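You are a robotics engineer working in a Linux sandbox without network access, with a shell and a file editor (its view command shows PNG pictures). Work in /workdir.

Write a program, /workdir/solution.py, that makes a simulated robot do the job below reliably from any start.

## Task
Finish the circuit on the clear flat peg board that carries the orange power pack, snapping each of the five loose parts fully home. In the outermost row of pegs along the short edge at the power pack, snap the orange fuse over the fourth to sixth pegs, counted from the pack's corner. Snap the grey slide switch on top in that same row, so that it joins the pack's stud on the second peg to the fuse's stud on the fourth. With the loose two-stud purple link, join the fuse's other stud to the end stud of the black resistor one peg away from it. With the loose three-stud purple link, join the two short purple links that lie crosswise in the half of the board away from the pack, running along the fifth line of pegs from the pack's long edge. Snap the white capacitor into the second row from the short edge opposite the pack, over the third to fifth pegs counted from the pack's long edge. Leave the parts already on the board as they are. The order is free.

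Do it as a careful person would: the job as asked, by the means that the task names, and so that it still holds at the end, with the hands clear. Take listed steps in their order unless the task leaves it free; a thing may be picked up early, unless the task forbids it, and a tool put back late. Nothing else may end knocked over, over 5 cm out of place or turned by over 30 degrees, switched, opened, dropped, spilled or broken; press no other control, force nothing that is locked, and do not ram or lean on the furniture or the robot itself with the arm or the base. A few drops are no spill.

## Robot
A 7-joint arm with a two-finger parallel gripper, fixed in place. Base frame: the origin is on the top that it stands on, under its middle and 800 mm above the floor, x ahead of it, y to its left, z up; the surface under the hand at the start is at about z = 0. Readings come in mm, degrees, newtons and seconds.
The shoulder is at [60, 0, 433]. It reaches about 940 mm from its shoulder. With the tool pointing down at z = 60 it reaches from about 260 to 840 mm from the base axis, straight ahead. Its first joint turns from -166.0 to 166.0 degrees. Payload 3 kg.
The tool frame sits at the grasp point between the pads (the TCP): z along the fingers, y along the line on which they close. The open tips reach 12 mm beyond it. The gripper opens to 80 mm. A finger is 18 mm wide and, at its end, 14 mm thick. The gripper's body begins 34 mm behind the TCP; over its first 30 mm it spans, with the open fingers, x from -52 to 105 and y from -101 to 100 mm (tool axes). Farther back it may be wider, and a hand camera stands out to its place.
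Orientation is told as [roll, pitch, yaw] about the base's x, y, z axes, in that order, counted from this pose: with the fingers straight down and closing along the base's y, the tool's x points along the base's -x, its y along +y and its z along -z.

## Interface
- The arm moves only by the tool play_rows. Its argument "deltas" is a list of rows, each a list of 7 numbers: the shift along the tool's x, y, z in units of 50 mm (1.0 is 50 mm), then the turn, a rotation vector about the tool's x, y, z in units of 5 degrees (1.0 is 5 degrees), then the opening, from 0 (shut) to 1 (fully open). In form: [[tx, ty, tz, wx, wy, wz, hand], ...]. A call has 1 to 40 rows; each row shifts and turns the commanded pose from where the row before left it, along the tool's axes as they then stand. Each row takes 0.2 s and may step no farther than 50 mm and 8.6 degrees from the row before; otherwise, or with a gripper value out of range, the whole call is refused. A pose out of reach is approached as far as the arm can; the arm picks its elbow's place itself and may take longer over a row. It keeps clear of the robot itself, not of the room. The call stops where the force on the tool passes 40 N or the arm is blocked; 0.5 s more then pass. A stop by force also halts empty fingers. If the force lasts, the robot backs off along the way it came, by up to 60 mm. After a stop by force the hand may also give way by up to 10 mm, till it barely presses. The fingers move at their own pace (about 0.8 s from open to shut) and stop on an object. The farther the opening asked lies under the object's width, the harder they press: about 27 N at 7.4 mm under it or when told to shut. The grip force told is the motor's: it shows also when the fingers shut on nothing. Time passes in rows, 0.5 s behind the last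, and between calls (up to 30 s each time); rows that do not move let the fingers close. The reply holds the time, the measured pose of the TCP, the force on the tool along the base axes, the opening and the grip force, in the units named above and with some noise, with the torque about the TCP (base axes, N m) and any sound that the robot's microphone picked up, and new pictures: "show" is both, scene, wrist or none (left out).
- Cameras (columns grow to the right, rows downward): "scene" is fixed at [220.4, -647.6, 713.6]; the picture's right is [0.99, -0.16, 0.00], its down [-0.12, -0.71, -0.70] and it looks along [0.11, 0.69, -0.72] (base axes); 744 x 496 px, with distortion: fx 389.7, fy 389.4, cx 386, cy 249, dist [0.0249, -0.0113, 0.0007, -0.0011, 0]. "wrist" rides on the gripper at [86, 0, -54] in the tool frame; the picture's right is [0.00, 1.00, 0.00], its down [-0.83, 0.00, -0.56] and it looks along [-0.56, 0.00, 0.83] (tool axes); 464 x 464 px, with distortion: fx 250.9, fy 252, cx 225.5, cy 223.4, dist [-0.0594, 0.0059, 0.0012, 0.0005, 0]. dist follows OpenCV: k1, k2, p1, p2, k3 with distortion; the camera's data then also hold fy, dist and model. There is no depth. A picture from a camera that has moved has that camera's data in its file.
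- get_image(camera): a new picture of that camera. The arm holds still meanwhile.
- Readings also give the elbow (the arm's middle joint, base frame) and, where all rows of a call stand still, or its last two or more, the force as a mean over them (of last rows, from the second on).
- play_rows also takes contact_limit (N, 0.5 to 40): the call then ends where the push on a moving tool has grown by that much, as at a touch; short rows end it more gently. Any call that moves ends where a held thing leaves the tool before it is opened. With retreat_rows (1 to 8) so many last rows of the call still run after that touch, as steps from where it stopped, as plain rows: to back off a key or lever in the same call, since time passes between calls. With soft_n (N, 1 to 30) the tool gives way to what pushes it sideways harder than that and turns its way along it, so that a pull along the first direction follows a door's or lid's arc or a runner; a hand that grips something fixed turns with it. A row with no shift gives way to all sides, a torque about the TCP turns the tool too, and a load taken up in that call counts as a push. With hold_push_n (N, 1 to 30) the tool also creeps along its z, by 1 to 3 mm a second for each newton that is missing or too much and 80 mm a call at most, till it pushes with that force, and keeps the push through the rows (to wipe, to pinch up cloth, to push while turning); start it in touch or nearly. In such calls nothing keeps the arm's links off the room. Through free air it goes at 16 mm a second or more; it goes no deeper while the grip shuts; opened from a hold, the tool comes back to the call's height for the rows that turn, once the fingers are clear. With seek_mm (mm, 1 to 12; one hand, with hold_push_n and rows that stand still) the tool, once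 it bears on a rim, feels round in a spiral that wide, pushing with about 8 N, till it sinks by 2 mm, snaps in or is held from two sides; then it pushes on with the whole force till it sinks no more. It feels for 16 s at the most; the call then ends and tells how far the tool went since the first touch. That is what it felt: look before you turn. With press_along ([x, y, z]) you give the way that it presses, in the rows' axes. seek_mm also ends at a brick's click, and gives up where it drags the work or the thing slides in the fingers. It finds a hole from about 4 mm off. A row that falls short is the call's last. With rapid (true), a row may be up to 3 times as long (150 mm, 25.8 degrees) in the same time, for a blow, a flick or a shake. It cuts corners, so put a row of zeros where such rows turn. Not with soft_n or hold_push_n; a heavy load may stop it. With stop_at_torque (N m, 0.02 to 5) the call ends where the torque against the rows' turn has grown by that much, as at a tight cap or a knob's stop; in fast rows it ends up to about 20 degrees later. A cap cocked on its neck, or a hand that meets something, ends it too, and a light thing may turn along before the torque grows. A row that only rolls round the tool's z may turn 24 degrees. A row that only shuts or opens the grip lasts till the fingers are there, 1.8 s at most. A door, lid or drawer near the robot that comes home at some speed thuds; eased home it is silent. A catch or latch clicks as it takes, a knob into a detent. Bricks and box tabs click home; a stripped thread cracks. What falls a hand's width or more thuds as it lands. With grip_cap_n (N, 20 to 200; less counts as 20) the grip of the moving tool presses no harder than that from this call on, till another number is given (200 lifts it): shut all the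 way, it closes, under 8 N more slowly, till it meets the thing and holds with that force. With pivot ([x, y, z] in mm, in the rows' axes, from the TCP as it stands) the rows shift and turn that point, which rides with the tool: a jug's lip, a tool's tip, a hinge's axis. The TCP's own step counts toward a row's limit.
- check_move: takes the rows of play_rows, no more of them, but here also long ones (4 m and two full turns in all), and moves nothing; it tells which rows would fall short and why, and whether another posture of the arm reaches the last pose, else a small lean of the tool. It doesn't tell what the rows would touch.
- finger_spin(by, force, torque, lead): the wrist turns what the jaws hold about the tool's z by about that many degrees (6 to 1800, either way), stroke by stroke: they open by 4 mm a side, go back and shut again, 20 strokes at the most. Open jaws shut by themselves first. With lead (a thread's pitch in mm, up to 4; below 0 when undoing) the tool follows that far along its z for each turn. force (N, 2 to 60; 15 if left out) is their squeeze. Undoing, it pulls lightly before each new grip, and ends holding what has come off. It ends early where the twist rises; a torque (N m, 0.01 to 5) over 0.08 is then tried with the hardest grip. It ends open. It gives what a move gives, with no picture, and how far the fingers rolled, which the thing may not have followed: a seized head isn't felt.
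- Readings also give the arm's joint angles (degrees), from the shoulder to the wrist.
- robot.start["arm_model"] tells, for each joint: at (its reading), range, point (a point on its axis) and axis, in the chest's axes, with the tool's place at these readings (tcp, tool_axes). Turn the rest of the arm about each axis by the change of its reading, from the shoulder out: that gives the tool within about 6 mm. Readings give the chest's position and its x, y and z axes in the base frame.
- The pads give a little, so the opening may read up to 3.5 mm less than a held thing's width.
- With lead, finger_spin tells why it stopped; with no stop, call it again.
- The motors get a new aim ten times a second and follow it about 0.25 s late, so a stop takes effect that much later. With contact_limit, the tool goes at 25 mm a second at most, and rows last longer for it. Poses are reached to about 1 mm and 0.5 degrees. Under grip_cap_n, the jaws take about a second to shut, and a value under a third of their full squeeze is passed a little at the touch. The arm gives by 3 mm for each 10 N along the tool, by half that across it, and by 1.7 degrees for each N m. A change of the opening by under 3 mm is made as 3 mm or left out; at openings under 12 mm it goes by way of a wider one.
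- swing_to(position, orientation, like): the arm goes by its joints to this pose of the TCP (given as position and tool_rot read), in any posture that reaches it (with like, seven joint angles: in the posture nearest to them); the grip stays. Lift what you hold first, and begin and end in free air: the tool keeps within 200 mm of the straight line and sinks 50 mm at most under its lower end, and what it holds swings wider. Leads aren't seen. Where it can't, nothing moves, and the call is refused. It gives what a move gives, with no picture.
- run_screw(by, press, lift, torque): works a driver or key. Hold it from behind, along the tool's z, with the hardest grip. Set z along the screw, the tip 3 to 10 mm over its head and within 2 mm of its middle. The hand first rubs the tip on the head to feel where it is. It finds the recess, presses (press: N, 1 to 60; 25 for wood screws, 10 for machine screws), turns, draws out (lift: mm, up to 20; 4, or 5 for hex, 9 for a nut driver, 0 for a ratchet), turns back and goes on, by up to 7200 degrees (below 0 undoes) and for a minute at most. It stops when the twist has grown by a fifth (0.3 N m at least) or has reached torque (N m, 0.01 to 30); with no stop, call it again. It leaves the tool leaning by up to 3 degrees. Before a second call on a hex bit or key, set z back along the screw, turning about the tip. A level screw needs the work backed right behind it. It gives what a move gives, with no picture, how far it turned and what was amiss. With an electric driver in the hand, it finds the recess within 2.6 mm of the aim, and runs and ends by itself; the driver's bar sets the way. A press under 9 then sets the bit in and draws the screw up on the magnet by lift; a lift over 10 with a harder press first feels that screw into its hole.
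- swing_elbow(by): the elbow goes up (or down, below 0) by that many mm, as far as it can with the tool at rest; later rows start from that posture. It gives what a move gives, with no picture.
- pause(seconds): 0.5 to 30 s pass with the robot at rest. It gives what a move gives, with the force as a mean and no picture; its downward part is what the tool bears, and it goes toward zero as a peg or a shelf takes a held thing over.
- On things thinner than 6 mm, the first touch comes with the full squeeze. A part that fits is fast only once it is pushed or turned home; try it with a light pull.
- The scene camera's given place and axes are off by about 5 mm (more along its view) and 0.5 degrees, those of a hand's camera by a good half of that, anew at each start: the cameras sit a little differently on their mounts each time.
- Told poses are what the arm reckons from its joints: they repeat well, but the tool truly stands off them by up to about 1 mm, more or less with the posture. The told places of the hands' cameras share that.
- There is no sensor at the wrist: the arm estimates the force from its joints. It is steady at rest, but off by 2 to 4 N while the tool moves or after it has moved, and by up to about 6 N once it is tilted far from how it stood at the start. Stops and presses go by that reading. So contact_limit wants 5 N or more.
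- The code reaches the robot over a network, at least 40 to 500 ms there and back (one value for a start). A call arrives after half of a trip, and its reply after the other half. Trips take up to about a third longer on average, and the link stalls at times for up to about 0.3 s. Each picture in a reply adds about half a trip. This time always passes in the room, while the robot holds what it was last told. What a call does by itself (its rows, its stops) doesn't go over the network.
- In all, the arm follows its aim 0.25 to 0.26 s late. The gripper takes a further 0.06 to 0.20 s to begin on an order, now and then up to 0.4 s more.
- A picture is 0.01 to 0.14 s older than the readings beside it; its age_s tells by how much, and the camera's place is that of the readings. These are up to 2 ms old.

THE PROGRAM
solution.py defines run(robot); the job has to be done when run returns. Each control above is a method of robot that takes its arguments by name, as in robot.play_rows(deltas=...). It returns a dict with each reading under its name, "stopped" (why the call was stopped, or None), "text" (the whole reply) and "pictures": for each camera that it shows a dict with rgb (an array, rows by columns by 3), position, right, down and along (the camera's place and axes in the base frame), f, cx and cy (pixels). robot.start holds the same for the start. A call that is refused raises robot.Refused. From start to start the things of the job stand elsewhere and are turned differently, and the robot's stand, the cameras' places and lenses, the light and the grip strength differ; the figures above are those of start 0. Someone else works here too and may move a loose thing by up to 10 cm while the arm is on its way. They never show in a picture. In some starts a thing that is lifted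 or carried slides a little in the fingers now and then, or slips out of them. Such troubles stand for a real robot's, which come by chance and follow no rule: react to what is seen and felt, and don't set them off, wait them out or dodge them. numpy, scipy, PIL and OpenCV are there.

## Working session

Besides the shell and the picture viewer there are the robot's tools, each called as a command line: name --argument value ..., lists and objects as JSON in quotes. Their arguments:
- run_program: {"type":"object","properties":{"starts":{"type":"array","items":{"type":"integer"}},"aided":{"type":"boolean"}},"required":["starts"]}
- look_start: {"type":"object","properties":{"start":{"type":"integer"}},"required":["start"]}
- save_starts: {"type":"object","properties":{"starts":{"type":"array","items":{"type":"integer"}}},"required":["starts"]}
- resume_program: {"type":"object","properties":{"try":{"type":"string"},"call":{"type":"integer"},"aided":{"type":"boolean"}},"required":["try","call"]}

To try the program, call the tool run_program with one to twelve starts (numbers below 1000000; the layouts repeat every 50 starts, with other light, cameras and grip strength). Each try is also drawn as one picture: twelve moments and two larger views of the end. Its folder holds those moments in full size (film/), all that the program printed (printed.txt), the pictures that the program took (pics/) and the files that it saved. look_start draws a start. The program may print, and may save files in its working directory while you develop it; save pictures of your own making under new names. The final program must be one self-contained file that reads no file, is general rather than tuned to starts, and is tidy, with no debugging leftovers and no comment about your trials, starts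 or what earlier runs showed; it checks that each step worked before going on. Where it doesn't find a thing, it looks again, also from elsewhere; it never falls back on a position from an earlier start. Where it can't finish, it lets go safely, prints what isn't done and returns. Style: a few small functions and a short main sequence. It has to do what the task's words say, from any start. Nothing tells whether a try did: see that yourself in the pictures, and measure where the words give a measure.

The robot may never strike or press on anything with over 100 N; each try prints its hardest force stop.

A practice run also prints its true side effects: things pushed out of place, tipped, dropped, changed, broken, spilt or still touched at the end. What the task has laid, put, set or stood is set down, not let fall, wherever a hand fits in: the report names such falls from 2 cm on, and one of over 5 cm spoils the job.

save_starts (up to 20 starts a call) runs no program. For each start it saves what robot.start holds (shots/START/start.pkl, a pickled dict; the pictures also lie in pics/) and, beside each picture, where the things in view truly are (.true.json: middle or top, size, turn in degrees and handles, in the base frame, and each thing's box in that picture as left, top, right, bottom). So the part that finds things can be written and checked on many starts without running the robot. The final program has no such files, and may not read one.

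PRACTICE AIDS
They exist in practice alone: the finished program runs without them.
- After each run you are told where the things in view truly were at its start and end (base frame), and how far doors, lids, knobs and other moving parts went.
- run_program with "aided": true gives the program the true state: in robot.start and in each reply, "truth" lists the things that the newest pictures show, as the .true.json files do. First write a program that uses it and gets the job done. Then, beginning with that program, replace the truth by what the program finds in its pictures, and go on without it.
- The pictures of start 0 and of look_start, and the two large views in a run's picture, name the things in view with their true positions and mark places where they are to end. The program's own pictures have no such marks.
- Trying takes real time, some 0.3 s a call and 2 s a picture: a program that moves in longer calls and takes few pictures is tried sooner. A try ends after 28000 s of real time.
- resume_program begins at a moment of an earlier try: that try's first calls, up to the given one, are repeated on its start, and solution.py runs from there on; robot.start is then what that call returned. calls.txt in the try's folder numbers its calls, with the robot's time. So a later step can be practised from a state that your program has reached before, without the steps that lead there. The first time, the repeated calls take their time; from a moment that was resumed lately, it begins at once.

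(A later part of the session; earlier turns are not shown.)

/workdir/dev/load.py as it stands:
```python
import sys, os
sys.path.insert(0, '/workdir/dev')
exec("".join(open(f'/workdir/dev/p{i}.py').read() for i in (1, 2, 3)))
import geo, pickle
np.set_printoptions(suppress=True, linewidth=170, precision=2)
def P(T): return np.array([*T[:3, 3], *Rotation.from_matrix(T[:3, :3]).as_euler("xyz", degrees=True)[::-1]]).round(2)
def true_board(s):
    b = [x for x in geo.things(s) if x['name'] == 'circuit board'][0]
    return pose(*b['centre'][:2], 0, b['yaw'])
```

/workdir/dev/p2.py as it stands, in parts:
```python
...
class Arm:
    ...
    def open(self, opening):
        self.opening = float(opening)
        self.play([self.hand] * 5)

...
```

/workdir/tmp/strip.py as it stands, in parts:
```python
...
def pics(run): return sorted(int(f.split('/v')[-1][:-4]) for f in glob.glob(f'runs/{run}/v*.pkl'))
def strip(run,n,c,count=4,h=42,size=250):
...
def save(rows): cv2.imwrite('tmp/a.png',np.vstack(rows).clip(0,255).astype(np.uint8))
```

run_program --starts '[100,103,105,107,108,114]' --aided true

```text
start 100: the program ran to its end; ended at 420 s after 259 calls; force stops 0; side effects: none; picture: runs/033_start100/film.png
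truly, at the start (base frame, mm): circuit board middle [457.0, -135.0, 4.0], turned -166.0 degrees; capacitor module middle [560.0, 170.0, 6.0], turned -90.0 degrees; fuse module middle [480.0, 170.0, 5.0], turned -90.0 degrees; medium link middle [781.0, 72.0, 43.0], turned -90.0 degrees; short link middle [803.0, -12.0, 110.0], turned -90.0 degrees; lead middle [524.0, -7.0, 43.0]; main switch middle [400.0, 173.0, 12.0], slid to 0.0 (shut 0.0, open 6.0); slide switch module middle [400.0, 170.0, 5.0], turned -90.0 degrees; short link middle [803.0, -40.0, 110.0], turned -90.0 degrees; jack plug middle [517.0, -41.0, 35.0], turned -166.0 degrees; red led module middle [815.0, -68.0, 150.0], turned -90.0 degrees; power pack middle [501.0, -23.0, 16.0], turned -166.0 degrees; short link middle [481.0, -57.0, 10.0], turned -166.0 degrees; lower medium link middle [474.0, -88.0, 10.0], turned -166.0 degrees; short link middle [478.0, -101.0, 17.0], turned -166.0 degrees; short link middle [410.0, -60.0, 17.0], turned -166.0 degrees
truly, at the end (base frame, mm): circuit board middle [457.0, -134.0, 4.0], turned -166.0 degrees; upper medium link middle [439.0, -182.0, 17.0], turned 15.0 degrees; short link middle [446.0, -151.0, 10.0], turned -166.0 degrees; short link middle [432.0, -212.0, 10.0], turned -166.0 degrees; tapped resistor middle [405.0, -161.0, 10.0], turned -166.0 degrees; short link middle [396.0, -120.0, 17.0], turned -166.0 degrees; tapped resistor middle [487.0, -142.0, 10.0], turned -166.0 degrees; capacitor module middle [480.0, -230.0, 10.0], turned -166.0 degrees; short link middle [477.0, -101.0, 17.0], turned -166.0 degrees; lower medium link middle [474.0, -87.0, 10.0], turned -166.0 degrees; tapped resistor middle [413.0, -73.0, 10.0], turned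 -166.0 degrees; resistor module middle [386.0, -80.0, 10.0], turned -166.0 degrees; short link middle [410.0, -59.0, 17.0], turned -166.0 degrees; short link middle [481.0, -57.0, 10.0], turned -166.0 degrees; jack plug middle [517.0, -41.0, 35.0], turned -166.0 degrees; short link middle [376.0, -39.0, 17.0], turned 16.0 degrees
truly, parts that move: main switch slides from 0 (shut) to 6 (open) mm: 0 at the start, 0 to 0 on the way, 0 at the end
Snapped home: the fuse.
Snapped home: the switch.
Snapped home: the capacitor.
Snapped home: the two-stud link.
Snapped home: the three-stud link.

start 103: the program ran to its end; ended at 611 s after 366 calls; force stops 0; side effects: none; picture: runs/033_start103/film.png
truly, at the start (base frame, mm): circuit board middle [759.0, 273.0, 4.0], turned -128.0 degrees; upper medium link middle [615.0, 120.0, 5.0], turned -45.0 degrees; short link middle [530.0, 205.0, 5.0], turned -45.0 degrees; short link middle [703.0, 246.0, 17.0], turned -128.0 degrees; resistor module middle [670.0, 272.0, 10.0], turned -128.0 degrees; tapped resistor middle [736.0, 220.0, 10.0], turned -128.0 degrees; short link middle [676.0, 302.0, 17.0], turned -128.0 degrees; tapped resistor middle [687.0, 294.0, 10.0], turned -128.0 degrees; main switch middle [549.0, 370.0, 12.0], slid to 0.0 (shut 0.0, open 6.0); slide switch module middle [551.0, 368.0, 5.0], turned -45.0 degrees; short link middle [762.0, 254.0, 10.0], turned -128.0 degrees; short link middle [789.0, 197.0, 10.0], turned -128.0 degrees; short link middle [754.0, 313.0, 17.0], turned -128.0 degrees; lower medium link middle [743.0, 321.0, 10.0], turned -128.0 degrees; tapped resistor middle [787.0, 287.0, 10.0], turned -128.0 degrees; short link middle [729.0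, 349.0, 10.0], turned -128.0 degrees
truly, at the end (base frame, mm): circuit board middle [760.0, 278.0, 4.0], turned -131.0 degrees; short link middle [702.0, 254.0, 17.0], turned -131.0 degrees; tapped resistor middle [733.0, 226.0, 10.0], turned -131.0 degrees; upper medium link middle [696.0, 169.0, 7.0], turned -56.0 degrees; short link middle [761.0, 258.0, 10.0], turned -131.0 degrees; resistor module middle [670.0, 281.0, 10.0], turned -131.0 degrees; short link middle [785.0, 200.0, 10.0], turned -131.0 degrees; short link middle [678.0, 312.0, 17.0], turned -131.0 degrees; tapped resistor middle [689.0, 303.0, 10.0], turned -131.0 degrees; short link middle [639.0, 309.0, 17.0], turned 49.0 degrees; short link middle [757.0, 317.0, 17.0], turned -131.0 degrees; tapped resistor middle [789.0, 289.0, 10.0], turned -131.0 degrees; lower medium link middle [747.0, 326.0, 10.0], turned -131.0 degrees; capacitor module middle [833.0, 213.0, 10.0], turned 49.0 degrees; fuse module middle [646.0, 339.0, 10.0], turned -131.0 degrees; jack plug middle [755.0, 389.0, 35.0], turned -131.0 degrees
truly, parts that move: main switch slides from 0 (shut) to 6 (open) mm: 0 at the start, 0 to 0 on the way, 0 at the end
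# 230 Setback: stopped in row 3: the held thing left the tool; the commanded pose is now the measured one
# 246 Setback: stopped in row 7: the held thing left the tool; the commanded pose is now the measured one
# 263 Setback: the three-stud link isn't where it was expected
# 280 Setback: the three-stud link isn't where it was expected
# 297 Setback: the three-stud link isn't where it was expected
# 314 Setback: the three-stud link isn't where it was expected
# 331 Setback: the three-stud link isn't where it was expected
# 348 Setback: the three-stud link isn't where it was expected
Snapped home: the fuse.
Snapped home: the switch.
Snapped home: the capacitor.
Snapped home: the two-stud link.
Not done: the three-stud link isn't snapped home.

start 105: the program ran to its end; ended at 419 s after 296 calls; force stops 1, the hardest at 40 N; side effects: none; picture: runs/033_start105/film.png
truly, at the start (base frame, mm): circuit board middle [537.0, 601.0, 4.0], turned 113.0 degrees; upper medium link middle [350.0, 420.0, 5.0], turned 0.0 degrees; short link middle [230.0, 420.0, 5.0], turned 0.0 degrees; tapped resistor middle [535.0, 570.0, 10.0], turned 113.0 degrees; short link middle [456.0, 612.0, 10.0], turned 113.0 degrees; short link middle [519.0, 608.0, 10.0], turned 113.0 degrees; slide switch module middle [130.0, 550.0, 5.0], turned 0.0 degrees; short link middle [574.0, 586.0, 17.0], turned 113.0 degrees; jack plug middle [639.0, 557.0, 35.0], turned 113.0 degrees; lower medium link middle [587.0, 592.0, 10.0], turned 113.0 degrees; tapped resistor middle [502.0, 647.0, 10.0], turned 113.0 degrees; short link middle [618.0, 590.0, 10.0], turned 113.0 degrees; lead middle [675.0, 556.0, 43.0]; power pack middle [655.0, 576.0, 16.0], turned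 113.0 degrees
truly, at the end (base frame, mm): circuit board middle [539.0, 597.0, 4.0], turned 112.0 degrees; upper medium link middle [490.0, 607.0, 17.0], turned -68.0 degrees; short link middle [521.0, 605.0, 10.0], turned 112.0 degrees; short link middle [459.0, 610.0, 10.0], turned 112.0 degrees; capacitor module middle [448.0, 560.0, 10.0], turned -68.0 degrees; tapped resistor middle [537.0, 566.0, 10.0], turned 112.0 degrees; short link middle [576.0, 581.0, 17.0], turned 112.0 degrees; tapped resistor middle [506.0, 644.0, 10.0], turned 112.0 degrees; short link middle [545.0, 659.0, 17.0], turned 112.0 degrees; lower medium link middle [589.0, 586.0, 10.0], turned 112.0 degrees; jack plug middle [641.0, 551.0, 35.0], turned 112.0 degrees; short link middle [607.0, 654.0, 17.0], turned 112.0 degrees; tapped resistor middle [594.0, 649.0, 10.0], turned 112.0 degrees; short link middle [620.0, 584.0, 10.0], turned 112.0 degrees; resistor module middle [584.0, 675.0, 10.0], turned 112.0 degrees; lead middle [676.0, 549.0, 43.0]
truly, parts that move: main switch slides from 0 (shut) to 6 (open) mm: 0 at the start, 0 to 0 on the way, 0 at the end
Snapped home: the fuse.
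Snapped home: the switch.
Snapped home: the capacitor.
Snapped home: the two-stud link.
Snapped home: the three-stud link.

start 107: the program ran to its end; ended at 587 s after 324 calls; force stops 1, the hardest at 40 N; side effects: none; picture: runs/033_start107/film.png
truly, at the start (base frame, mm): circuit board middle [352.0, -77.0, 4.0], turned 65.0 degrees; short link middle [401.0, -38.0, 17.0], turned 65.0 degrees; resistor module middle [439.0, -56.0, 10.0], turned 65.0 degrees; short link middle [440.0, -88.0, 17.0], turned 65.0 degrees; tapped resistor middle [427.0, -82.0, 10.0], turned 65.0 degrees; tapped resistor middle [363.0, -20.0, 10.0], turned 65.0 degrees; short link middle [345.0, -58.0, 10.0], turned 65.0 degrees; short link middle [365.0, -114.0, 17.0], turned 65.0 degrees; short link middle [307.0, -9.0, 10.0], turned 65.0 degrees; lower medium link middle [378.0, -120.0, 10.0], turned 65.0 degrees; short link middle [397.0, -145.0, 10.0], turned 65.0 degrees; tapped resistor middle [327.0, -96.0, 10.0], turned 65.0 degrees; red led module middle [815.0, 82.0, 150.0], turned -90.0 degrees; jack plug middle [387.0, -183.0, 35.0], turned 65.0 degrees; short link middle [803.0, 110.0, 110.0], turned -90.0 degrees; upper medium link middle [270.0, 100.0, 5.0], turned -90.0 degrees
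truly, at the end (base frame, mm): circuit board middle [356.0, -76.0, 4.0], turned 64.0 degrees; lead middle [412.0, -210.0, 43.0]; jack plug middle [390.0, -182.0, 35.0], turned 64.0 degrees; short link middle [369.0, -113.0, 17.0], turned 64.0 degrees; power pack middle [414.0, -182.0, 16.0], turned 64.0 degrees; main switch middle [456.0, -159.0, 25.0], slid to 0.0 (shut 0.0, open 6.0); short link middle [400.0, -144.0, 10.0], turned 64.0 degrees; lower medium link middle [381.0, -120.0, 10.0], turned 64.0 degrees; slide switch module middle [457.0, -156.0, 17.0], turned 64.0 degrees; short link middle [444.0, -88.0, 17.0], turned 64.0 degrees; tapped resistor middle [331.0, -95.0, 10.0], turned 64.0 degrees; tapped resistor middle [431.0, -81.0, 10.0], turned 64.0 degrees; short link middle [349.0, -57.0, 10.0], turned 64.0 degrees; short link middle [406.0, -38.0, 17.0], turned 64.0 degrees; fuse module middle [481.0, -106.0, 10.0], turned -116.0 degrees; short link middle [481.0, -75.0, 17.0], turned -118.0 degrees
truly, parts that move: main switch slides from 0 (shut) to 6 (open) mm: 0 at the start, 0 to 0 on the way, 0 at the end
# 51 Setback: the fuse lies beside its seat
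Snapped home: the fuse.
Snapped home: the switch.
Snapped home: the capacitor.
Snapped home: the two-stud link.
Snapped home: the three-stud link.

start 108: the program ran to its end; ended at 424 s after 305 calls; force stops 0; side effects: none; picture: runs/033_start108/film.png
truly, at the start (base frame, mm): circuit board middle [592.0, 557.0, 4.0], turned -171.0 degrees; short link middle [280.0, 370.0, 5.0], turned 0.0 degrees; upper medium link middle [400.0, 370.0, 5.0], turned 0.0 degrees; main switch middle [177.0, 500.0, 12.0], slid to 0.0 (shut 0.0, open 6.0); slide switch module middle [180.0, 500.0, 5.0], turned 0.0 degrees; fuse module middle [180.0, 580.0, 5.0], turned 0.0 degrees; short link middle [561.0, 481.0, 10.0], turned -171.0 degrees; tapped resistor middle [539.0, 535.0, 10.0], turned -171.0 degrees; capacitor module middle [180.0, 660.0, 6.0], turned 0.0 degrees; short link middle [532.0, 576.0, 17.0], turned -171.0 degrees; short link middle [580.0, 541.0, 10.0], turned -171.0 degrees; resistor module middle [526.0, 618.0, 10.0], turned -171.0 degrees
truly, at the end (base frame, mm): circuit board middle [593.0, 560.0, 4.0], turned -172.0 degrees; upper medium link middle [571.0, 514.0, 17.0], turned 7.0 degrees; short link middle [561.0, 485.0, 10.0], turned -172.0 degrees; capacitor module middle [606.0, 463.0, 10.0], turned -172.0 degrees; short link middle [581.0, 544.0, 10.0], turned -172.0 degrees; tapped resistor middle [623.0, 549.0, 10.0], turned -172.0 degrees; tapped resistor middle [540.0, 538.0, 10.0], turned -172.0 degrees; short link middle [617.0, 591.0, 17.0], turned -172.0 degrees; short link middle [534.0, 580.0, 17.0], turned -172.0 degrees; lower medium link middle [616.0, 605.0, 10.0], turned -172.0 degrees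; jack plug middle [663.0, 647.0, 35.0], turned -172.0 degrees; short link middle [555.0, 639.0, 17.0], turned -172.0 degrees; tapped resistor middle [556.0, 625.0, 10.0], turned -172.0 degrees; resistor module middle [529.0, 622.0, 10.0], turned -172.0 degrees; short link middle [626.0, 635.0, 10.0], turned -172.0 degrees; lead middle [674.0, 680.0, 43.0]
truly, parts that move: main switch slides from 0 (shut) to 6 (open) mm: 0 at the start, 0 to 0 on the way, 0 at the end
# 174 Setback: stopped in row 14: the held thing left the tool; the commanded pose is now the measured one
Snapped home: the fuse.
Snapped home: the switch.
Snapped home: the capacitor.
Snapped home: the two-stud link.
Snapped home: the three-stud link.

start 114: the program ran to its end; ended at 655 s after 358 calls; force stops 1, the hardest at 40 N; side effects: none; picture: runs/033_start114/film.png
truly, at the start (base frame, mm): circuit board middle [847.0, 85.0, 4.0], turned -103.0 degrees; short link middle [530.0, 205.0, 5.0], turned -45.0 degrees; main switch middle [549.0, 370.0, 12.0], slid to 0.0 (shut 0.0, open 6.0); slide switch module middle [551.0, 368.0, 5.0], turned -45.0 degrees; upper medium link middle [615.0, 120.0, 5.0], turned -45.0 degrees; fuse module middle [608.0, 425.0, 5.0], turned -45.0 degrees; lead middle [761.0, 202.0, 43.0]; power pack middle [766.0, 174.0, 16.0], turned -103.0 degrees; jack plug middle [789.0, 181.0, 35.0], turned -103.0 degrees; short link middle [759.0, 76.0, 17.0], turned -103.0 degrees; capacitor module middle [664.0, 481.0, 6.0], turned -45.0 degrees; short link middle [788.0, 141.0, 10.0], turned -103.0 degrees; tapped resistor middle [773.0, 73.0, 10.0], turned -103.0 degrees; resistor module middle [767.0, 46.0, 10.0], turned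 -103.0 degrees; battery middle [187.0, -70.0, 19.0], turned -45.0 degrees; lower medium link middle [812.0, 122.0, 10.0], turned -103.0 degrees
truly, at the end (base frame, mm): circuit board middle [846.0, 88.0, 4.0], turned -105.0 degrees; short link middle [804.0, 41.0, 17.0], turned -105.0 degrees; resistor module middle [764.0, 52.0, 10.0], turned -105.0 degrees; tapped resistor middle [845.0, 30.0, 10.0], turned -105.0 degrees; short link middle [757.0, 83.0, 17.0], turned -105.0 degrees; short link middle [723.0, 63.0, 17.0], turned 76.0 degrees; upper medium link middle [879.0, 50.0, 17.0], turned 75.0 degrees; tapped resistor middle [771.0, 79.0, 10.0], turned -105.0 degrees; short link middle [856.0, 71.0, 10.0], turned -105.0 degrees; short link middle [826.0, 122.0, 17.0], turned -105.0 degrees; short link middle [902.0, 29.0, 10.0], turned -105.0 degrees; fuse module middle [717.0, 94.0, 10.0], turned -106.0 degrees; lower medium link middle [813.0, 126.0, 10.0], turned -105.0 degrees; tapped resistor middle [867.0, 111.0, 10.0], turned -105.0 degrees; main switch middle [733.0, 151.0, 25.0], slid to 0.0 (shut 0.0, open 6.0); jack plug middle [793.0, 186.0, 35.0], turned -105.0 degrees
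truly, parts that move: main switch slides from 0 (shut) to 6 (open) mm: 0 at the start, 0 to 0 on the way, 0 at the end
# 342 Setback: the board isn't back in its place
Snapped home: the fuse.
Snapped home: the switch.
Snapped home: the capacitor.
Snapped home: the two-stud link.
Snapped home: the three-stud link.
```

```bash
cd /workdir; cat dev/L.py; python3 dev/L.py 033_start103 218 266 | cut -c1-230
```

```text
import sys,re
# usage: L.py run [from to]
lines=open(f'/workdir/runs/{sys.argv[1]}/log.txt').read().split('\n')
def short(l):
    l=re.sub(r'stopped in row (\d+): the force on the tool changed.*?(heard|$)',r'TOUCH\1 \2',l)
    l=re.sub(r'(hardest press|stops so far|mean force|; the commanded pose).*','',l) if 'heard' not in l else re.sub(r'(hardest press|stops so far).*','',l)
    l=re.sub(r' d \[.*?\]','',l)
    return re.sub(r' +',' ',l.replace('persist/','').replace('fit/','').replace(',','').replace("'",''))[:170]
if len(sys.argv)==4:
    on=False; prev=None; out=[]
    for l in lines:
        m=re.match(r'#(\d+)',l)
        if m: on=int(sys.argv[2])<=int(m[1])<=int(sys.argv[3])
        if on and 'PIC' not in l and not re.search(r'soar|free_hand',l): out.append(short(l))
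    for i,s in enumerate(out):
        if s.startswith(' refine') and s.count('/')>=4 and i+1<len(out) and out[i+1].startswith(' refine'): continue
        print(s)
else:
    for l in lines:
        s=short(l)
        if 'stopped' in s or 'SETBACK' in s or 'out of reach' in s or 'pop' in s or 'thud' in s or 'Error' in s or 'DROP' in s or 'ON BOARD' in s or ('PICK' in s and 'trouble 0' not in s): print(s)
 seen three-stud link [(1.44 [616.0 121.0 0.0 44.0])]
 seen two-stud link [(1.35 [625.0 131.0 0.0 44.0])]
#221 pick/approach/travel/move t369.7 [616.3 120.8 94.7] [-0.2 0.0 43.9] F [0.5 -1.3 0.0] w 21.1 0.1 
#222 pick/approach/travel/move t371.0 [615.3 120.7 59.8] [-0.2 0.0 43.9] F [-0.1 -1.4 0.7] w 21.1 0.1 
 refine three-stud link [ 615.74 120.82 0.08 -134.85 0. 0. ] [5/5] 
#224 fetch/pick/pick/move t372.5 [615.0 120.5 26.7] [0.2 -0.1 45.2] F [-0.1 -1.8 -0.2] w 21.1 0.0 
 refine three-stud link [ 615.52 120.76 -0.05 -134.85 0. 0. ] [5/5] 
#226 fetch/pick/pick/move t373.9 [616.1 120.9 20.3] [0.2 -0.1 45.1] F [-0.5 -1.8 1.6] w 21.1 0.1 
#227 fetch/pick/pick/touch t376.0 [615.8 120.9 14.6] [0.2 -0.1 45.1] F [-1.0 -0.4 0.6] w 21.1 0.1 
#228 fetch/pick/pick/open t377.9 [615.8 121.0 14.6] [-0.1 0.3 45.1] F [-0.7 -2.0 -0.5] w 12.1 32.4 
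#229 fetch/pick/pick/move t379.0 [615.1 120.1 44.5] [-0.1 0.3 45.1] F [-0.6 -0.1 -0.3] w 12.1 32.1 
#230 place/carry/travel/move t380.2 [635.3 139.9 44.4] [-0.1 0.2 64.7] F [-2.0 -2.2 0.4] w 0.0 25.5 stopped in row 3: the held thing left the tool
!! SETBACK stopped in row 3: the held thing left the tool
 seen three-stud link [(1.46 [622.0 126.0 0.0 53.0])]
 seen two-stud link [(1.38 [630.0 137.0 0.0 54.0]) (1.32 [614.0 115.0 0.0 53.0])]
#237 pick/approach/travel/move t389.9 [622.2 125.9 94.3] [0.2 0.1 53.1] F [-0.1 -1.2 0.8] w 21.1 0.0 
#238 pick/approach/travel/move t391.0 [622.1 126.0 60.6] [0.1 0.1 53.1] F [-2.1 0.0 1.4] w 21.1 0.1 
 refine three-stud link [ 621.57 126.02 0.02 -125.95 0. 0. ] [5/5] 
#240 fetch/pick/pick/move t392.5 [621.0 125.8 26.3] [0.0 0.0 54.0] F [0.1 -1.1 0.1] w 21.1 0.1 
 refine three-stud link [ 621.72 125.91 -0.07 -125.95 0. 0. ] [5/5] 
#242 fetch/pick/pick/move t393.9 [622.2 126.5 20.1] [0.0 0.0 53.9] F [-1.7 -1.4 -1.4] w 21.1 0.0 
#243 fetch/pick/pick/touch t396.1 [622.5 126.4 14.2] [0.0 0.0 53.9] F [-0.2 -1.4 0.1] w 21.1 0.0 
#244 fetch/pick/pick/open t398.1 [622.4 126.3 14.1] [0.0 0.0 53.9] F [-0.3 -1.3 0.2] w 12.1 31.6 
#245 fetch/pick/pick/move t399.2 [622.2 126.2 44.0] [0.0 0.1 53.9] F [-1.0 -0.9 -0.1] w 12.1 32.0 
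#246 place/carry/travel/move t401.1 [664.6 171.6 44.7] [0.1 0.1 95.7] F [-1.0 -1.7 -1.0] w 0.0 25.3 stopped in row 7: the held thing left the tool
!! SETBACK stopped in row 7: the held thing left the tool
 refine board [ 693.71 273.68 0. -131.96 0. 0. ] [41/41] 
 ON BOARD three-stud link [651.18 132.87 -0.13 83.65 -4.23 0. ] rel [ 133.14 62.52 -0.13 -144.39 -4.23 0. ]
#261 pick/approach/travel/move t429.0 [650.4 128.3 94.6] [0.1 -4.1 83.6] F [-1.7 -1.1 -0.8] w 21.1 0.1 
#262 pick/approach/travel/move t430.4 [651.0 128.5 59.2] [0.0 -4.1 83.6] F [-1.5 -0.9 -0.6] w 21.1 0.0 
 refine three-stud link [650.13 133.3 -0.04 -96.56 4.23 -0.02] [3/5] 
!! SETBACK the three-stud link isnt where it was expected
```

```bash
cd /workdir; for s in 105 107 114; do echo == $s; grep -n -B2 -A2 "40 N\|force on\|passed" runs/033_start$s/log.txt | cut -c1-260 | head -14; done; cat tmp/strip.py
```

```text
== 105
68-   refine capacitor [446.91 562.55  10.86 112.2   -0.05   0.2 ] d [-0.21  0.03 -0.07 -0.17 -0.08  0.  ] ['4/4'] 
69-#52 persist/fit/place/move t101.3 [447.8, 562.0, 23.3] [0.2, 0.0, 112.5] F [-0.8, 1.7, 0.0] w 21.1 42.7 
70:#53 persist/fit/place/touch t103.4 [447.7, 562.4, 20.5] [-0.1, 0.0, 112.5] F [-1.2, 1.0, 2.4] w 21.1 43.2 stopped in row 7: the force on the tool changed by as much as was asked; the commanded pose now lies
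71-#54 fit/place/release/open t105.2 [447.7, 562.4, 20.5] [-0.1, 0.0, 112.5] F [-0.3, 1.9, 0.6] w 26.0 0.1  mean force: [-0.31, 1.79, 0.73]
72-#55 fit/place/release/move t106.2 [447.1, 561.8, 45.2] [-0.2, 0.0, 112.5] F [-0.6, 1.1, -1.9] w 26.0 0.0 
--
78-#59 persist/fit/snap/move t110.5 [447.2, 562.9, 31.1] [0.1, 0.1, 112.5] F [-0.5, 1.2, -0.7] w 0.0 32.1 
79-#60 persist/fit/snap/move t111.5 [447.1, 563.1, 32.3] [0.1, 0.1, 112.5] F [-0.9, 1.4, -1.1] w 0.0 32.3 
80:#61 fit/snap/press/touch t113.7 [447.3, 564.0, 29.2] [0.1, 0.1, 112.5] F [-0.5, 0.4, 0.4] w 0.0 32.2 stopped in row 8: the force on the tool changed by as much as was asked; the commanded pose now lies
81-#62 persist/fit/snap/press t114.7 [447.2, 563.8, 29.1] [0.0, 0.1, 112.5] F [-0.3, 1.7, 3.5] w 0.0 32.6 
82-#63 persist/fit/snap/press t115.6 [447.3, 563.9, 29.1] [0.0, 0.0, 112.5] F [-1.2, 1.3, 5.6] w 0.0 32.3 
--
116-   refine three-stud link [ 487.53  609.63   19.18 -157.39   -0.26    0.  ] d [ 0.41  0.21 -0.08  0.03 -0.12 -0.  ] ['5/5'] 
117-#89 persist/fit/place/move t145.3 [488.2, 610.4, 29.8] [0.0, 0.4, 22.8] F [-0.8, 0.6, 0.5] w 12.0 42.8 
== 107
63-#46 persist/fit/place/move t97.0 [466.4, -130.1, 21.5] [0.0, 1.5, -114.9] F [1.6, -1.2, 3.2] w 21.4 31.0 
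64-#47 persist/fit/place/move t98.2 [466.3, -130.5, 21.0] [0.0, 1.6, -114.9] F [1.0, -0.4, 3.6] w 21.4 31.0 
65:#48 persist/fit/place/touch t100.0 [465.9, -130.3, 18.7] [-0.2, 1.2, -115.3] F [-0.7, -0.5, -1.5] w 21.4 30.8 stopped in row 6: the force on the tool changed by as much as was asked; the commanded pose now lies
66-#49 fit/place/release/open t102.2 [465.9, -130.2, 18.8] [-0.3, 1.2, -115.3] F [-0.3, 0.3, -1.3] w 26.2 0.1  mean force: [-0.39, 0.13, -1.41]
67-#50 fit/place/release/move t103.4 [466.3, -129.9, 43.5] [-0.2, 1.2, -115.3] F [0.3, -0.5, -1.3] w 26.2 0.1 
--
95-#72 lay_aside/carry/travel/move t157.9 [528.7, -141.4, 44.7] [-0.2, 12.1, 68.5] F [-0.1, -1.0, -1.5] w 21.4 30.7 
96-#73 fetch/move_aside/lay_aside/move t159.0 [528.3, -142.1, 26.1] [0.3, 11.9, 68.6] F [0.1, -1.4, -1.6] w 21.4 31.2 
97:#74 fetch/move_aside/lay_aside/touch t162.8 [529.1, -143.8, 13.4] [0.0, 12.0, 68.7] F [0.6, -1.2, -1.4] w 21.4 30.8 stopped in row 16: the force on the tool passed its limit at 40 N (the readings are from after the s stops so far: 1, the hardest at 40 N
98:#75 move_aside/lay_aside/release/open t164.7 [529.2, -143.7, 13.4] [0.0, 12.0, 68.7] F [0.7, -1.4, -1.4] w 25.5 0.1  mean force: [0.67, -1.31, -1.38] stops so far: 1, the hardest at 40 N
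99:#76 move_aside/lay_aside/release/move t165.9 [529.1, -142.8, 38.7] [0.0, 12.0, 68.8] F [-0.1, -0.6, -1.7] w 25.5 0.1  stops so far: 1, the hardest at 40 N
100:#77 look_from/soar/rise/move t167.2 [529.0, -142.9, 94.2] [0.0, 12.0, 68.8] F [-1.1, -0.8, -0.9] w 25.5 0.1  stops so far: 1, the hardest at 40 N
101:#78 locate/look_from/soar/move t168.6 [528.8, -143.4, 150.5] [-0.1, -0.2, 68.8] F [1.1, -1.3, 0.4] w 25.5 0.1  stops so far: 1, the hardest at 40 N
102:#79 locate/look_from/soar/swing t169.9 [534.2, -130.1, 150.5] [0.1, -0.1, 74.8] F [1.4, -2.5, 0.4] w 25.5 0.0  stops so far: 1, the hardest at 40 N
== 114
66-   refine fuse [ 717.84   85.65   11.52 -102.35   -0.29   -0.01] d [-0.35 -0.1  -0.13  0.23  0.02  0.  ] ['4/4'] 
67-#50 persist/fit/place/move t108.7 [723.6, 109.3, 22.4] [-0.1, 0.2, 76.3] F [-0.8, -1.6, 0.2] w 21.2 32.1 
68:#51 persist/fit/place/touch t111.1 [724.0, 108.5, 19.7] [0.2, 0.4, 76.6] F [-0.1, -0.7, 1.7] w 21.2 32.1 stopped in row 6: the force on the tool changed by as much as was asked; the commanded pose now lies
69-#52 fit/place/release/open t113.2 [724.0, 108.5, 19.7] [0.2, 0.4, 76.6] F [0.2, -1.0, 0.6] w 26.2 0.2  mean force: [0.19, -0.97, 0.73]
70-#53 fit/place/release/move t114.5 [723.6, 109.3, 44.4] [0.1, 0.4, 76.6] F [0.3, -0.8, 0.5] w 26.2 0.1 
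--
75-#56 persist/fit/snap/move t119.0 [718.2, 84.7, 44.1] [-0.1, 0.0, 77.5] F [0.9, -1.1, -0.9] w 0.0 23.5 
76-#57 persist/fit/snap/move t120.3 [718.8, 86.5, 31.8] [-0.1, 0.0, 77.0] F [0.0, -0.2, 0.0] w 0.0 23.6 
77:#58 fit/snap/press/touch t122.7 [718.5, 86.8, 27.3] [-0.1, 0.0, 77.5] F [0.3, -0.7, -0.2] w 0.0 22.9 stopped in row 8: the force on the tool changed by as much as was asked; the commanded pose now lies
78-#59 persist/fit/snap/press t124.0 [719.0, 86.8, 27.2] [-0.1, 0.0, 77.5] F [-1.0, -2.1, 4.5] w 0.0 23.2 
79-#60 persist/fit/snap/press t125.3 [719.5, 86.7, 27.2] [-0.1, 0.0, 77.5] F [-3.1, -2.4, 7.3] w 0.0 23.4 
--
115-   refine switch [ 730.75  139.98   18.58 -102.77    0.13    0.2 ] d [-0.06 -0.2  -0.   -0.04 -0.02 -0.  ] ['2/4'] 
116-#89 persist/fit/place/move t167.2 [730.7, 139.8, 30.3] [0.2, 0.0, 77.6] F [0.3, -0.5, 0.7] w 21.2 32.2 
exec(open('/workdir/dev/load.py').read())
import glob
def pics(run): return sorted(int(f.split('/v')[-1][:-4]) for f in glob.glob(f'runs/{run}/v*.pkl'))
def strip(run,n,c,count=4,h=42,size=250):
    ims=[]; c=np.array(c,float); said=False
    for k in [k for k in pics(run) if k>=n][:count]:
        d=geo.lp(f"runs/{run}/v{k:03d}.pkl"); v=View(d['pic']); u,w=np.clip(v.project(c).astype(int),h,464-h)
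        ims.append(cv2.resize(v.rgb[w-h:w+h,u-h:u+h,::-1],(size,size),interpolation=cv2.INTER_CUBIC))
        o=[(t['name'],t['centre'],t.get('yaw'),t.get('tilt'),t.get('foot_top_z')) for t in d['truth'] if 'centre' in t and norm(np.array(t['centre'][:2])-c[:2])<6]
        if o and not said: print(run,k,o); said=True
    while len(ims)<count: ims.append(0*ims[0])
    return np.hstack(ims)
def save(rows): cv2.imwrite('tmp/a.png',np.vstack(rows).clip(0,255).astype(np.uint8))
```

```bash
cd /workdir; python3 - <<'E'
exec(open('tmp/strip.py').read())
save([strip('033_start103',249,(651,133,7),5,50,240),strip('033_start103',262,(651,133,7),5,110,240)])
E
for s in 105 107 114; do echo == $s; python3 dev/L.py 033_start$s | grep -v TOUCH; grep -n "passed its limit" runs/033_start$s/log.txt | cut -c1-200; done; python3 dev/L.py 033_start107 38 52
```

```text
== 105
#195 snap/press t286.5 [573.4 500.0 31.2] [-0.2 0.1 115.8] F [-1.1 1.1 1.6] w 13.3 0.4 stopped in row 2: the force on the tool passed its limit at 40 N (the readings are 
247:#195 persist/fit/snap/press t286.5 [573.4, 500.0, 31.2] [-0.2, 0.1, 115.8] F [-1.1, 1.1, 1.6] w 13.3 0.4 stopped in row 2: the force on the tool passed its limit at 40 N (the readings are from aft
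== 107
!! SETBACK the fuse lies beside its seat
 ON BOARD fuse [ 474.13 -108.02 3.67 68.51 0.33 0. ] rel [ 23.67 -124.61 3.67 3.78 0.33 0. ]
#74 fetch/move_aside/lay_aside/touch t162.8 [529.1 -143.8 13.4] [0.0 12.0 68.7] F [0.6 -1.2 -1.4] w 21.4 30.8 stopped in row 16: the force on the tool passed its limit at
 ON BOARD two-stud link None rel None
 ON BOARD capacitor None rel None
97:#74 fetch/move_aside/lay_aside/touch t162.8 [529.1, -143.8, 13.4] [0.0, 12.0, 68.7] F [0.6, -1.2, -1.4] w 21.4 30.8 stopped in row 16: the force on the tool passed its limit at 40 N (the readings a
== 114
 ON BOARD capacitor None rel None
#338 return_board/slide_board/drag t616.5 [681.6 -5.9 18.4] [-0.1 6.4 174.3] F [0.1 0.0 2.6] w 0.0 0.8 stopped in row 3: the force on the tool passed its limit at 40 N (t
!! SETBACK the board isnt back in its place
419:#338 persist/return_board/slide_board/drag t616.5 [681.6, -5.9, 18.4] [-0.1, 6.4, 174.3] F [0.1, 0.0, 2.6] w 0.0 0.8 stopped in row 3: the force on the tool passed its limit at 40 N (the readings 
#38 fetch/pick/pick/open t83.0 [480.7 341.6 13.3] [0.0 -0.4 89.5] F [-0.8 0.1 0.4] w 21.4 30.9 
#39 fetch/pick/pick/move t84.1 [480.4 341.8 43.6] [0.0 -0.4 89.5] F [-1.1 0.9 -2.5] w 21.4 31.1 
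#40 place/carry/travel/move t91.1 [466.8 -128.4 43.9] [0.2 0.1 -115.4] F [1.5 0.3 -1.5] w 21.4 31.3 
 refine board [351.23 -77.36 0. 64.26 0. 0. ] [7/7] 
 refine fuse [ 478.25 -104.11 30.97 63.94 1.55 -0.2 ] [3/4] 
#42 place/move t92.9 [466.2 -130.9 24.3] [-0.1 1.7 -115.2] F [0.0 -1.4 -1.6] w 21.1 30.7 
#43 place/move t94.1 [465.3 -132.5 23.6] [0.2 1.5 -114.9] F [1.1 -3.2 2.2] w 21.4 31.7 
#44 place/move t95.3 [465.1 -131.1 23.8] [0.2 1.6 -115.0] F [2.2 -1.7 -0.2] w 21.1 30.7 
 refine board [351.66 -77.06 0. 64.36 0. 0. ] [6/6] 
 refine fuse [ 476.27 -107.23 11.52 64.32 -0.27 -0.18] [2/4] 
#46 place/move t97.0 [466.4 -130.1 21.5] [0.0 1.5 -114.9] F [1.6 -1.2 3.2] w 21.4 31.0 
#47 place/move t98.2 [466.3 -130.5 21.0] [0.0 1.6 -114.9] F [1.0 -0.4 3.6] w 21.4 31.0 
#48 place/touch t100.0 [465.9 -130.3 18.7] [-0.2 1.2 -115.3] F [-0.7 -0.5 -1.5] w 21.4 30.8 TOUCH6 
#49 place/release/open t102.2 [465.9 -130.2 18.8] [-0.3 1.2 -115.3] F [-0.3 0.3 -1.3] w 26.2 0.1 
#50 place/release/move t103.4 [466.3 -129.9 43.5] [-0.2 1.2 -115.3] F [0.3 -0.5 -1.3] w 26.2 0.1 
 refine board [351.94 -76.14 0. 64.55 0. 0. ] [8/8] 
 refine fuse [ 476.87 -107.5 5.68 64.68 0.32 0. ] [2/4] 
!! SETBACK the fuse lies beside its seat
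```

View /workdir/tmp/a.png

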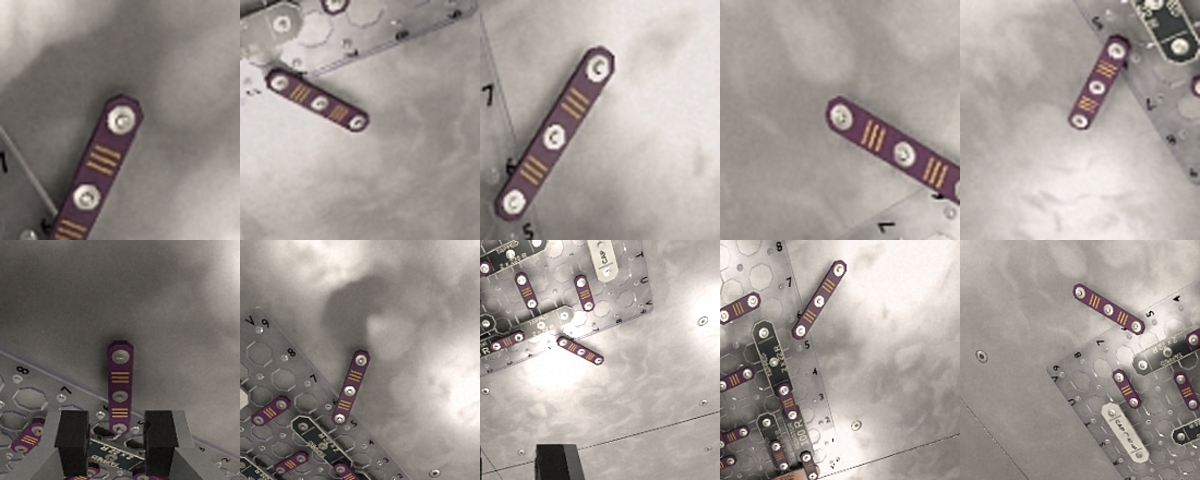

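```bash
cd /workdir; python3 - <<'E'
exec(open('tmp/strip.py').read())
run='033_start103'
for k in [k for k in pics(run) if 247<k<270]:
    d=geo.lp(f"runs/{run}/v{k:03d}.pkl")
    print(k,[(t['name'],t['centre'],t.get('yaw'),t.get('tilt'),t.get('size'),t.get('foot_top_z')) for t in d['truth'] if t['name'] in('upper medium link','circuit board')])
E
grep -A12 "^#258" runs/033_start103/log.txt | cut -c1-200; python3 dev/L.py 033_start114 330 345;  python3 dev/L.py 033_start105 186 198
```

```text
251 [('circuit board', [693.0, 273.0, 4.0], -132.0, 0, [195.0, 279.0, 7.0], [0.0, 7.0]), ('upper medium link', [653.0, 160.0, 8.0], -7.0, 4, [13.0, 70.0, 10.0], [0.0, 15.0])]
253 [('circuit board', [693.0, 273.0, 4.0], -132.0, 0, [195.0, 279.0, 7.0], [0.0, 7.0])]
255 [('circuit board', [693.0, 273.0, 4.0], -132.0, 0, [195.0, 279.0, 7.0], [0.0, 7.0])]
257 [('circuit board', [693.0, 273.0, 4.0], -132.0, 0, [195.0, 279.0, 7.0], [0.0, 7.0])]
259 [('circuit board', [693.0, 273.0, 4.0], -132.0, 0, [195.0, 279.0, 7.0], [0.0, 7.0])]
263 [('circuit board', [693.0, 273.0, 4.0], -132.0, 0, [195.0, 279.0, 7.0], [0.0, 7.0]), ('upper medium link', [653.0, 160.0, 8.0], -7.0, 4, [13.0, 70.0, 10.0], [0.0, 15.0])]
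268 [('circuit board', [693.0, 273.0, 4.0], -132.0, 0, [195.0, 279.0, 7.0], [0.0, 7.0]), ('upper medium link', [653.0, 160.0, 8.0], -7.0, 4, [13.0, 70.0, 10.0], [0.0, 15.0])]
#258 search_board/look_from/soar/swing t419.0 [692.7, 272.6, 240.3] [0.0, -0.1, -66.6] F [-1.4, -2.1, -0.3] w 0.0 24.8 
#259 search_board/search_board/look_from/look PIC wrist
   refine board [ 693.71  273.68    0.   -131.96    0.      0.  ] d [-0.84  0.11  0.   -0.12  0.    0.  ] ['41/41'] 
   ON BOARD three-stud link [651.18 132.87  -0.13  83.65  -4.23   0.  ] rel [ 133.14   62.52   -0.13 -144.39   -4.23    0.  ]
   PICK three-stud link (0, 180, 0, 0) trouble 0.0
#260 pick/approach/soar/swing t427.7 [650.5, 128.7, 150.3] [-0.2, -0.1, 83.7] F [-1.2, -2.5, 0.2] w 0.0 25.6 
#261 pick/approach/travel/move t429.0 [650.4, 128.3, 94.6] [0.1, -4.1, 83.6] F [-1.7, -1.1, -0.8] w 21.1 0.1 
#262 pick/approach/travel/move t430.4 [651.0, 128.5, 59.2] [0.0, -4.1, 83.6] F [-1.5, -0.9, -0.6] w 21.1 0.0 
#263 fetch/pick/pick/look PIC wrist
   refine three-stud link [650.13 133.3   -0.04 -96.56   4.23  -0.02] d [-0.31 -1.09  0.06 -0.21  0.   -0.  ] ['3/5'] 
!! SETBACK the three-stud link isn't where it was expected
#264 persist/free_hand t431.6 [650.9, 128.4, 59.2] [0.1, -4.1, 83.6] F [-1.5, -1.0, -0.6] w 21.1 0.0  mean force: [-1.57, -0.98, -0.73]
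#265 persist/free_hand/rise/move t432.9 [651.2, 128.5, 94.8] [0.1, -4.1, 83.6] F [-0.2, -2.3, -0.7] w 21.1 0.0 
#331 slide_board/approach/travel/move t602.2 [678.3 -6.5 94.5] [0.2 6.7 174.9] F [1.0 -0.2 0.5] w 80.0 0.0 
#332 slide_board/approach/travel/move t603.5 [679.7 -5.2 76.9] [0.0 6.2 174.8] F [0.5 -1.2 -0.6] w 80.0 0.1 
 refine board [ 700.29 82.09 0. -106.82 0. 0. ] [20/23] 
#334 return_board/slide_board/open t607.0 [679.7 -5.2 76.9] [0.0 6.2 174.8] F [0.5 -1.2 -0.7] w 0.0 22.6 
#335 return_board/slide_board/drag/move t608.6 [678.8 -5.4 31.0] [0.0 6.2 174.9] F [0.5 -1.5 -0.4] w 0.0 23.4 
#336 return_board/slide_board/drag/touch t613.2 [679.1 -6.3 18.2] [0.0 6.3 174.3] F [0.0 -0.2 1.5] w 0.0 22.6 TOUCH19 
#337 return_board/slide_board/drag t615.1 [680.4 -6.2 17.7] [-0.1 6.3 174.4] F [-3.7 -0.5 12.6] w 0.0 22.9 
#338 return_board/slide_board/drag t616.5 [681.6 -5.9 18.4] [-0.1 6.4 174.3] F [0.1 0.0 2.6] w 0.0 0.8 stopped in row 3: the force on the tool passed its limit at 40 N (t
#339 slide_board/drag/rise/move t618.2 [680.7 -6.5 94.4] [-0.1 6.4 174.3] F [1.4 -1.1 0.2] w 0.0 0.1 
 refine board [ 703.07 82.32 0. -106.79 0. 0. ] [43/44] 
!! SETBACK the board isnt back in its place
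#345 slide_board/approach/travel/move t626.8 [681.5 -5.0 94.4] [0.2 6.5 174.7] F [0.1 -2.1 -0.4] w 80.0 0.0 
#186 snap/move t275.8 [575.1 499.6 51.4] [0.3 0.0 116.4] F [-1.2 1.7 -0.4] w 13.0 0.1 
#187 snap/move t276.8 [572.6 499.9 39.2] [-0.2 0.2 115.9] F [-0.3 0.7 1.0] w 13.0 0.0 
#188 snap/move t277.8 [574.7 500.2 39.3] [0.3 0.0 115.9] F [-0.2 1.5 -0.6] w 13.0 0.1 
#189 snap/press/touch t280.4 [574.5 500.1 32.7] [0.3 0.0 115.9] F [-0.4 2.4 2.1] w 13.0 0.1 TOUCH10 
#190 snap/press t281.4 [574.7 500.3 32.6] [0.2 0.0 115.9] F [-0.8 2.9 3.7] w 13.0 0.5 
#191 snap/press t282.4 [574.6 500.4 32.5] [0.1 0.0 115.9] F [-0.5 1.8 7.3] w 13.0 0.1 
#192 snap/press t283.4 [574.5 500.7 32.5] [0.1 0.0 115.9] F [-1.5 0.8 9.4] w 13.0 0.0 
#193 snap/press t284.4 [574.4 500.8 32.4] [-0.1 0.1 115.8] F [-1.1 -0.4 12.4] w 13.0 0.1 
#194 snap/press t285.4 [574.4 500.8 32.4] [-0.2 0.0 115.8] F [-1.0 0.9 13.6] w 13.0 0.0 
#195 snap/press t286.5 [573.4 500.0 31.2] [-0.2 0.1 115.8] F [-1.1 1.1 1.6] w 13.3 0.4 stopped in row 2: the force on the tool passed its limit at 40 N (the readings are 
#196 snap/press t287.5 [573.7 500.4 31.2] [-0.2 0.1 115.8] F [-1.5 0.7 4.3] w 13.3 0.4 
#197 snap/press t288.5 [573.7 500.4 31.2] [-0.3 0.1 115.8] F [-0.6 0.0 5.8] w 13.3 0.1 
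#198 snap/press t289.5 [573.9 500.5 31.2] [-0.4 0.0 115.8] F [-1.6 0.1 9.0] w 13.3 0.1 
```

```bash
cd /workdir; cat tmp/sets.py; cat tmp/t14.py; cat tmp/t13.py | head -50
```

```text
exec(open('/workdir/dev/load.py').read())
import re,glob,os
TN={'two-stud link':'short link','three-stud link':'upper medium link','fuse':'fuse module','switch':'slide switch module','capacitor':'capacitor module'}
def mount_of(run):
    for l in open(f'runs/{run}/log.txt'):
        m=re.search(r"refine board .*'\] \[(.*)\]",l)
        if m: return pose(*map(float,m[1].split()))
def load_view(run,k,mount=None):
    d=geo.lp(f"runs/{run}/v{k:03d}.pkl"); return View(d['pic'],mount_of(run) if mount is None else mount),d['truth']
def board_of(truths):
    b=[t for tr in truths for t in tr if t['name']=='circuit board'][0]; return pose(*b['centre'][:2],0,b['yaw'])
exec(open('/workdir/tmp/sets.py').read())
import time
def stray_link(views, place, known):
    points = apply(pose(*place[:2, 3]), [grid(170, 170, 0.6) + (0, 0, z) for z in range(2, 34, 2)])
    votes = 0
    for view in views:
        for name, T in known:
            corners=view.project(apply(T, [[x*(KINDS[name].length/2+1), y*8, z] for x in (-1,1) for y in (-1,1) for z in (4,BODY)]))
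            cv2.fillConvexPoly(view.clear, cv2.convexHull(corners.round().astype(np.int32)), 0)
        r, g, b = np.moveaxis(np.log(cv2.GaussianBlur(view.rgb, (0, 0), 0.8) + 20), -1, 0)
        hue = np.minimum(r - g - np.median(r - g), 1.5*(b - g - np.median(b - g)))
        u, v = np.moveaxis(view.project(points).round().clip(0, 463).astype(int), -1, 0)
        votes = votes + np.where(hue[v, u] > TH, 1, -1) * view.shows(points)
    from scipy import ndimage
    labels, n = ndimage.label(votes >= 2)
    if not n: return []
    sizes=np.bincount(labels.ravel())[1:]
    out=[]
    for i in np.argsort(-sizes)[:3]:
        cloud = points[labels == i+1]
        if len(cloud)<4: continue
        axis = np.linalg.svd(cloud - cloud.mean(0), full_matrices=False)[2][0]
        out.append((len(cloud), cloud.mean(0), np.degrees(np.arctan2(axis[1],axis[0])), np.degrees(np.arcsin(axis[2])), np.ptp(cloud@axis)))
    return out
sets=[]
for run,n in (('032_start9',321),('032_start9',410),('032_start13',298),('032_start13',402),('031_start13',1512)):
    ks=[int(m) for m in re.findall(r'#(\d+) \S*search_board\S* PIC',open(f'runs/{run}/log.txt').read()) if int(m)>=n][:4]
    sets.append((run,ks,mount_of(run)))
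for d in pickle.load(open('tmp/drops.pkl','rb')):
    if 'link' in d['name']: sets.append((d['dir'].split('/')[-1],d['files'][:4],d['mount']))
for TH in (0.15,0.25):
  print('TH',TH)
  for run,ks,mount in sets:
    vt=[load_view(run,k,mount) for k in ks]; views=[v for v,_ in vt]; B=board_of([t for _,t in vt])
    B,_=refine(views,[(s.name,seated(s)) for s in FITTED],B,(3,3,0,1,0,0),(4,2))
    known=[(s.name,B@seated(s)) for s in FITTED if 'link' in s.name]
    tr={tuple(t['centre']):t for _,T in vt for t in T if 'link' in t['name'] and all(norm(np.array(t['centre'][:2])-k[:2,3])>3 for _,k in known)}
    t0=time.time(); res=stray_link(views,B,known); line=f"{run} {time.time()-t0:.1f}s"
    for n,c,yaw,pitch,ln in res:
        t=min(tr.values(),key=lambda t:norm(t['centre']-c))
        e=c-t['centre']
        line+=f" | n{n} len{ln:.0f} p{pitch:.0f}"+(f" {t['name'][:5]} t{t['tilt']} e{e.round().astype(int)} dy{wrap(2*(yaw-t['yaw']-90))/2:.0f}" if norm(e)<25 else ' far')
    print(line)
exec(open('/workdir/dev/load.py').read())
import time,sys
data=pickle.load(open('tmp/drops.pkl','rb'))
FP=[(s.name,seated(s)) for s in FITTED]
def is_fitted(board,T):
    return any(outline(o, board@p, T[:3,3])<0 and abs(np.sin(np.radians(heading(T)-heading(board@p))))<0.3 for o,p in FP)
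def likeness(views,name,T):
    return np.mean([match(seen_edges(v,name,T,6,2),expected_edges(v,name,T,0,3,2))[0] for v in views])
def settle(views,name,T):
    """greedy"""
    def fit(T):
        ms=[match(seen_edges(v,name,T,13,2),expected_edges(v,name,T,0,3,2)) for v in views]
        return np.mean([m[0] for m in ms]),ms
    best,ms=fit(T)
    for step in (14,14,7,7,3.5):
        for axis,k in (('yaw',0.5),('pitch',1),('roll',1.3),('z',0.5)):
            for sign in (-1,1):
                T2=T@pose(z=BODY)@pose(**{axis:sign*step*k})@pose(z=-BODY)
                s,m2=fit(T2)
                if s>best: best,ms,T=s,m2,T2; break
        px=np.array([v.project(apply(T,[*m[1]/2,BODY])) for v,m in zip(views,ms)]); w=np.array([m[0] for m in ms])[:,None]**2*5
        d=least_squares(lambda d: np.append(w*(np.array([v.project(apply(T,[0,0,BODY])+d) for v in views])-px),d/10),np.zeros(3),loss='soft_l1').x
        T=pose(*d)@T; best,ms=fit(T)
    return T
sel=eval(sys.argv[1])
for n in data:
    t=n['truth']; c=np.array(t['centre']); name=n['name']
    views=[View(geo.lp(f"{n['dir']}/v{k:03d}.pkl")['pic'],n['mount']) for k in n['files']]
    hits=[(s,T,i) for i,v in enumerate(views[:4]) for s,T in spot(v,name,14)[:12]]
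    votes=[(sum(s2 for s2,T2,_ in hits if norm(T2[:2,3]-T[:2,3])<18 and abs(np.sin(np.radians(heading(T)-heading(T2))))<0.4)+0.1*s,T) for s,T,_ in hits]
    out=[]
    for s,T in sorted(votes,key=lambda h:-h[0]):
        if all(norm(T[:2,3]-o[:2,3])>18 for _,o in out): out.append((s,T))
    good=[o for o in out if norm(o[1][:2,3]-c[:2])<16][:1]; bad=[o for o in out if norm(o[1][:2,3]-c[:2])>=16 and not is_fitted(n['board'],o[1])][:2]
    line=f"{n['dir'][14:]} {name[:5]} z{c[2]:.0f} t{t['tilt']}"
    for s,T in good+bad:
        t0=time.time()
        V=[v for v in views[sel] if v.shows(T[:3,3])]
        if not V: continue
        T=at_height(T,8)
        if sys.argv[2]=='g': T=settle(V,name,T); T,ag=refine(V,[(name,pose())],T,(3,3,3,3,6,8),(3,2))
        else: T,ag=refine(V,[(name,pose())],T,(10,10,10,10,20,20),(9,6,4,2))
        e=apply(T,[0,0,5.3])-c
        line+=f" | {'*' if any(s==g[0] for g in good) else ' '}L{likeness(V,name,T):.2f} a{np.concatenate(ag).mean():.2f} e{norm(e):.1f} t{np.degrees(np.arccos(T[2,2])):.0f} {time.time()-t0:.0f}s"
    print(line,flush=True)
```

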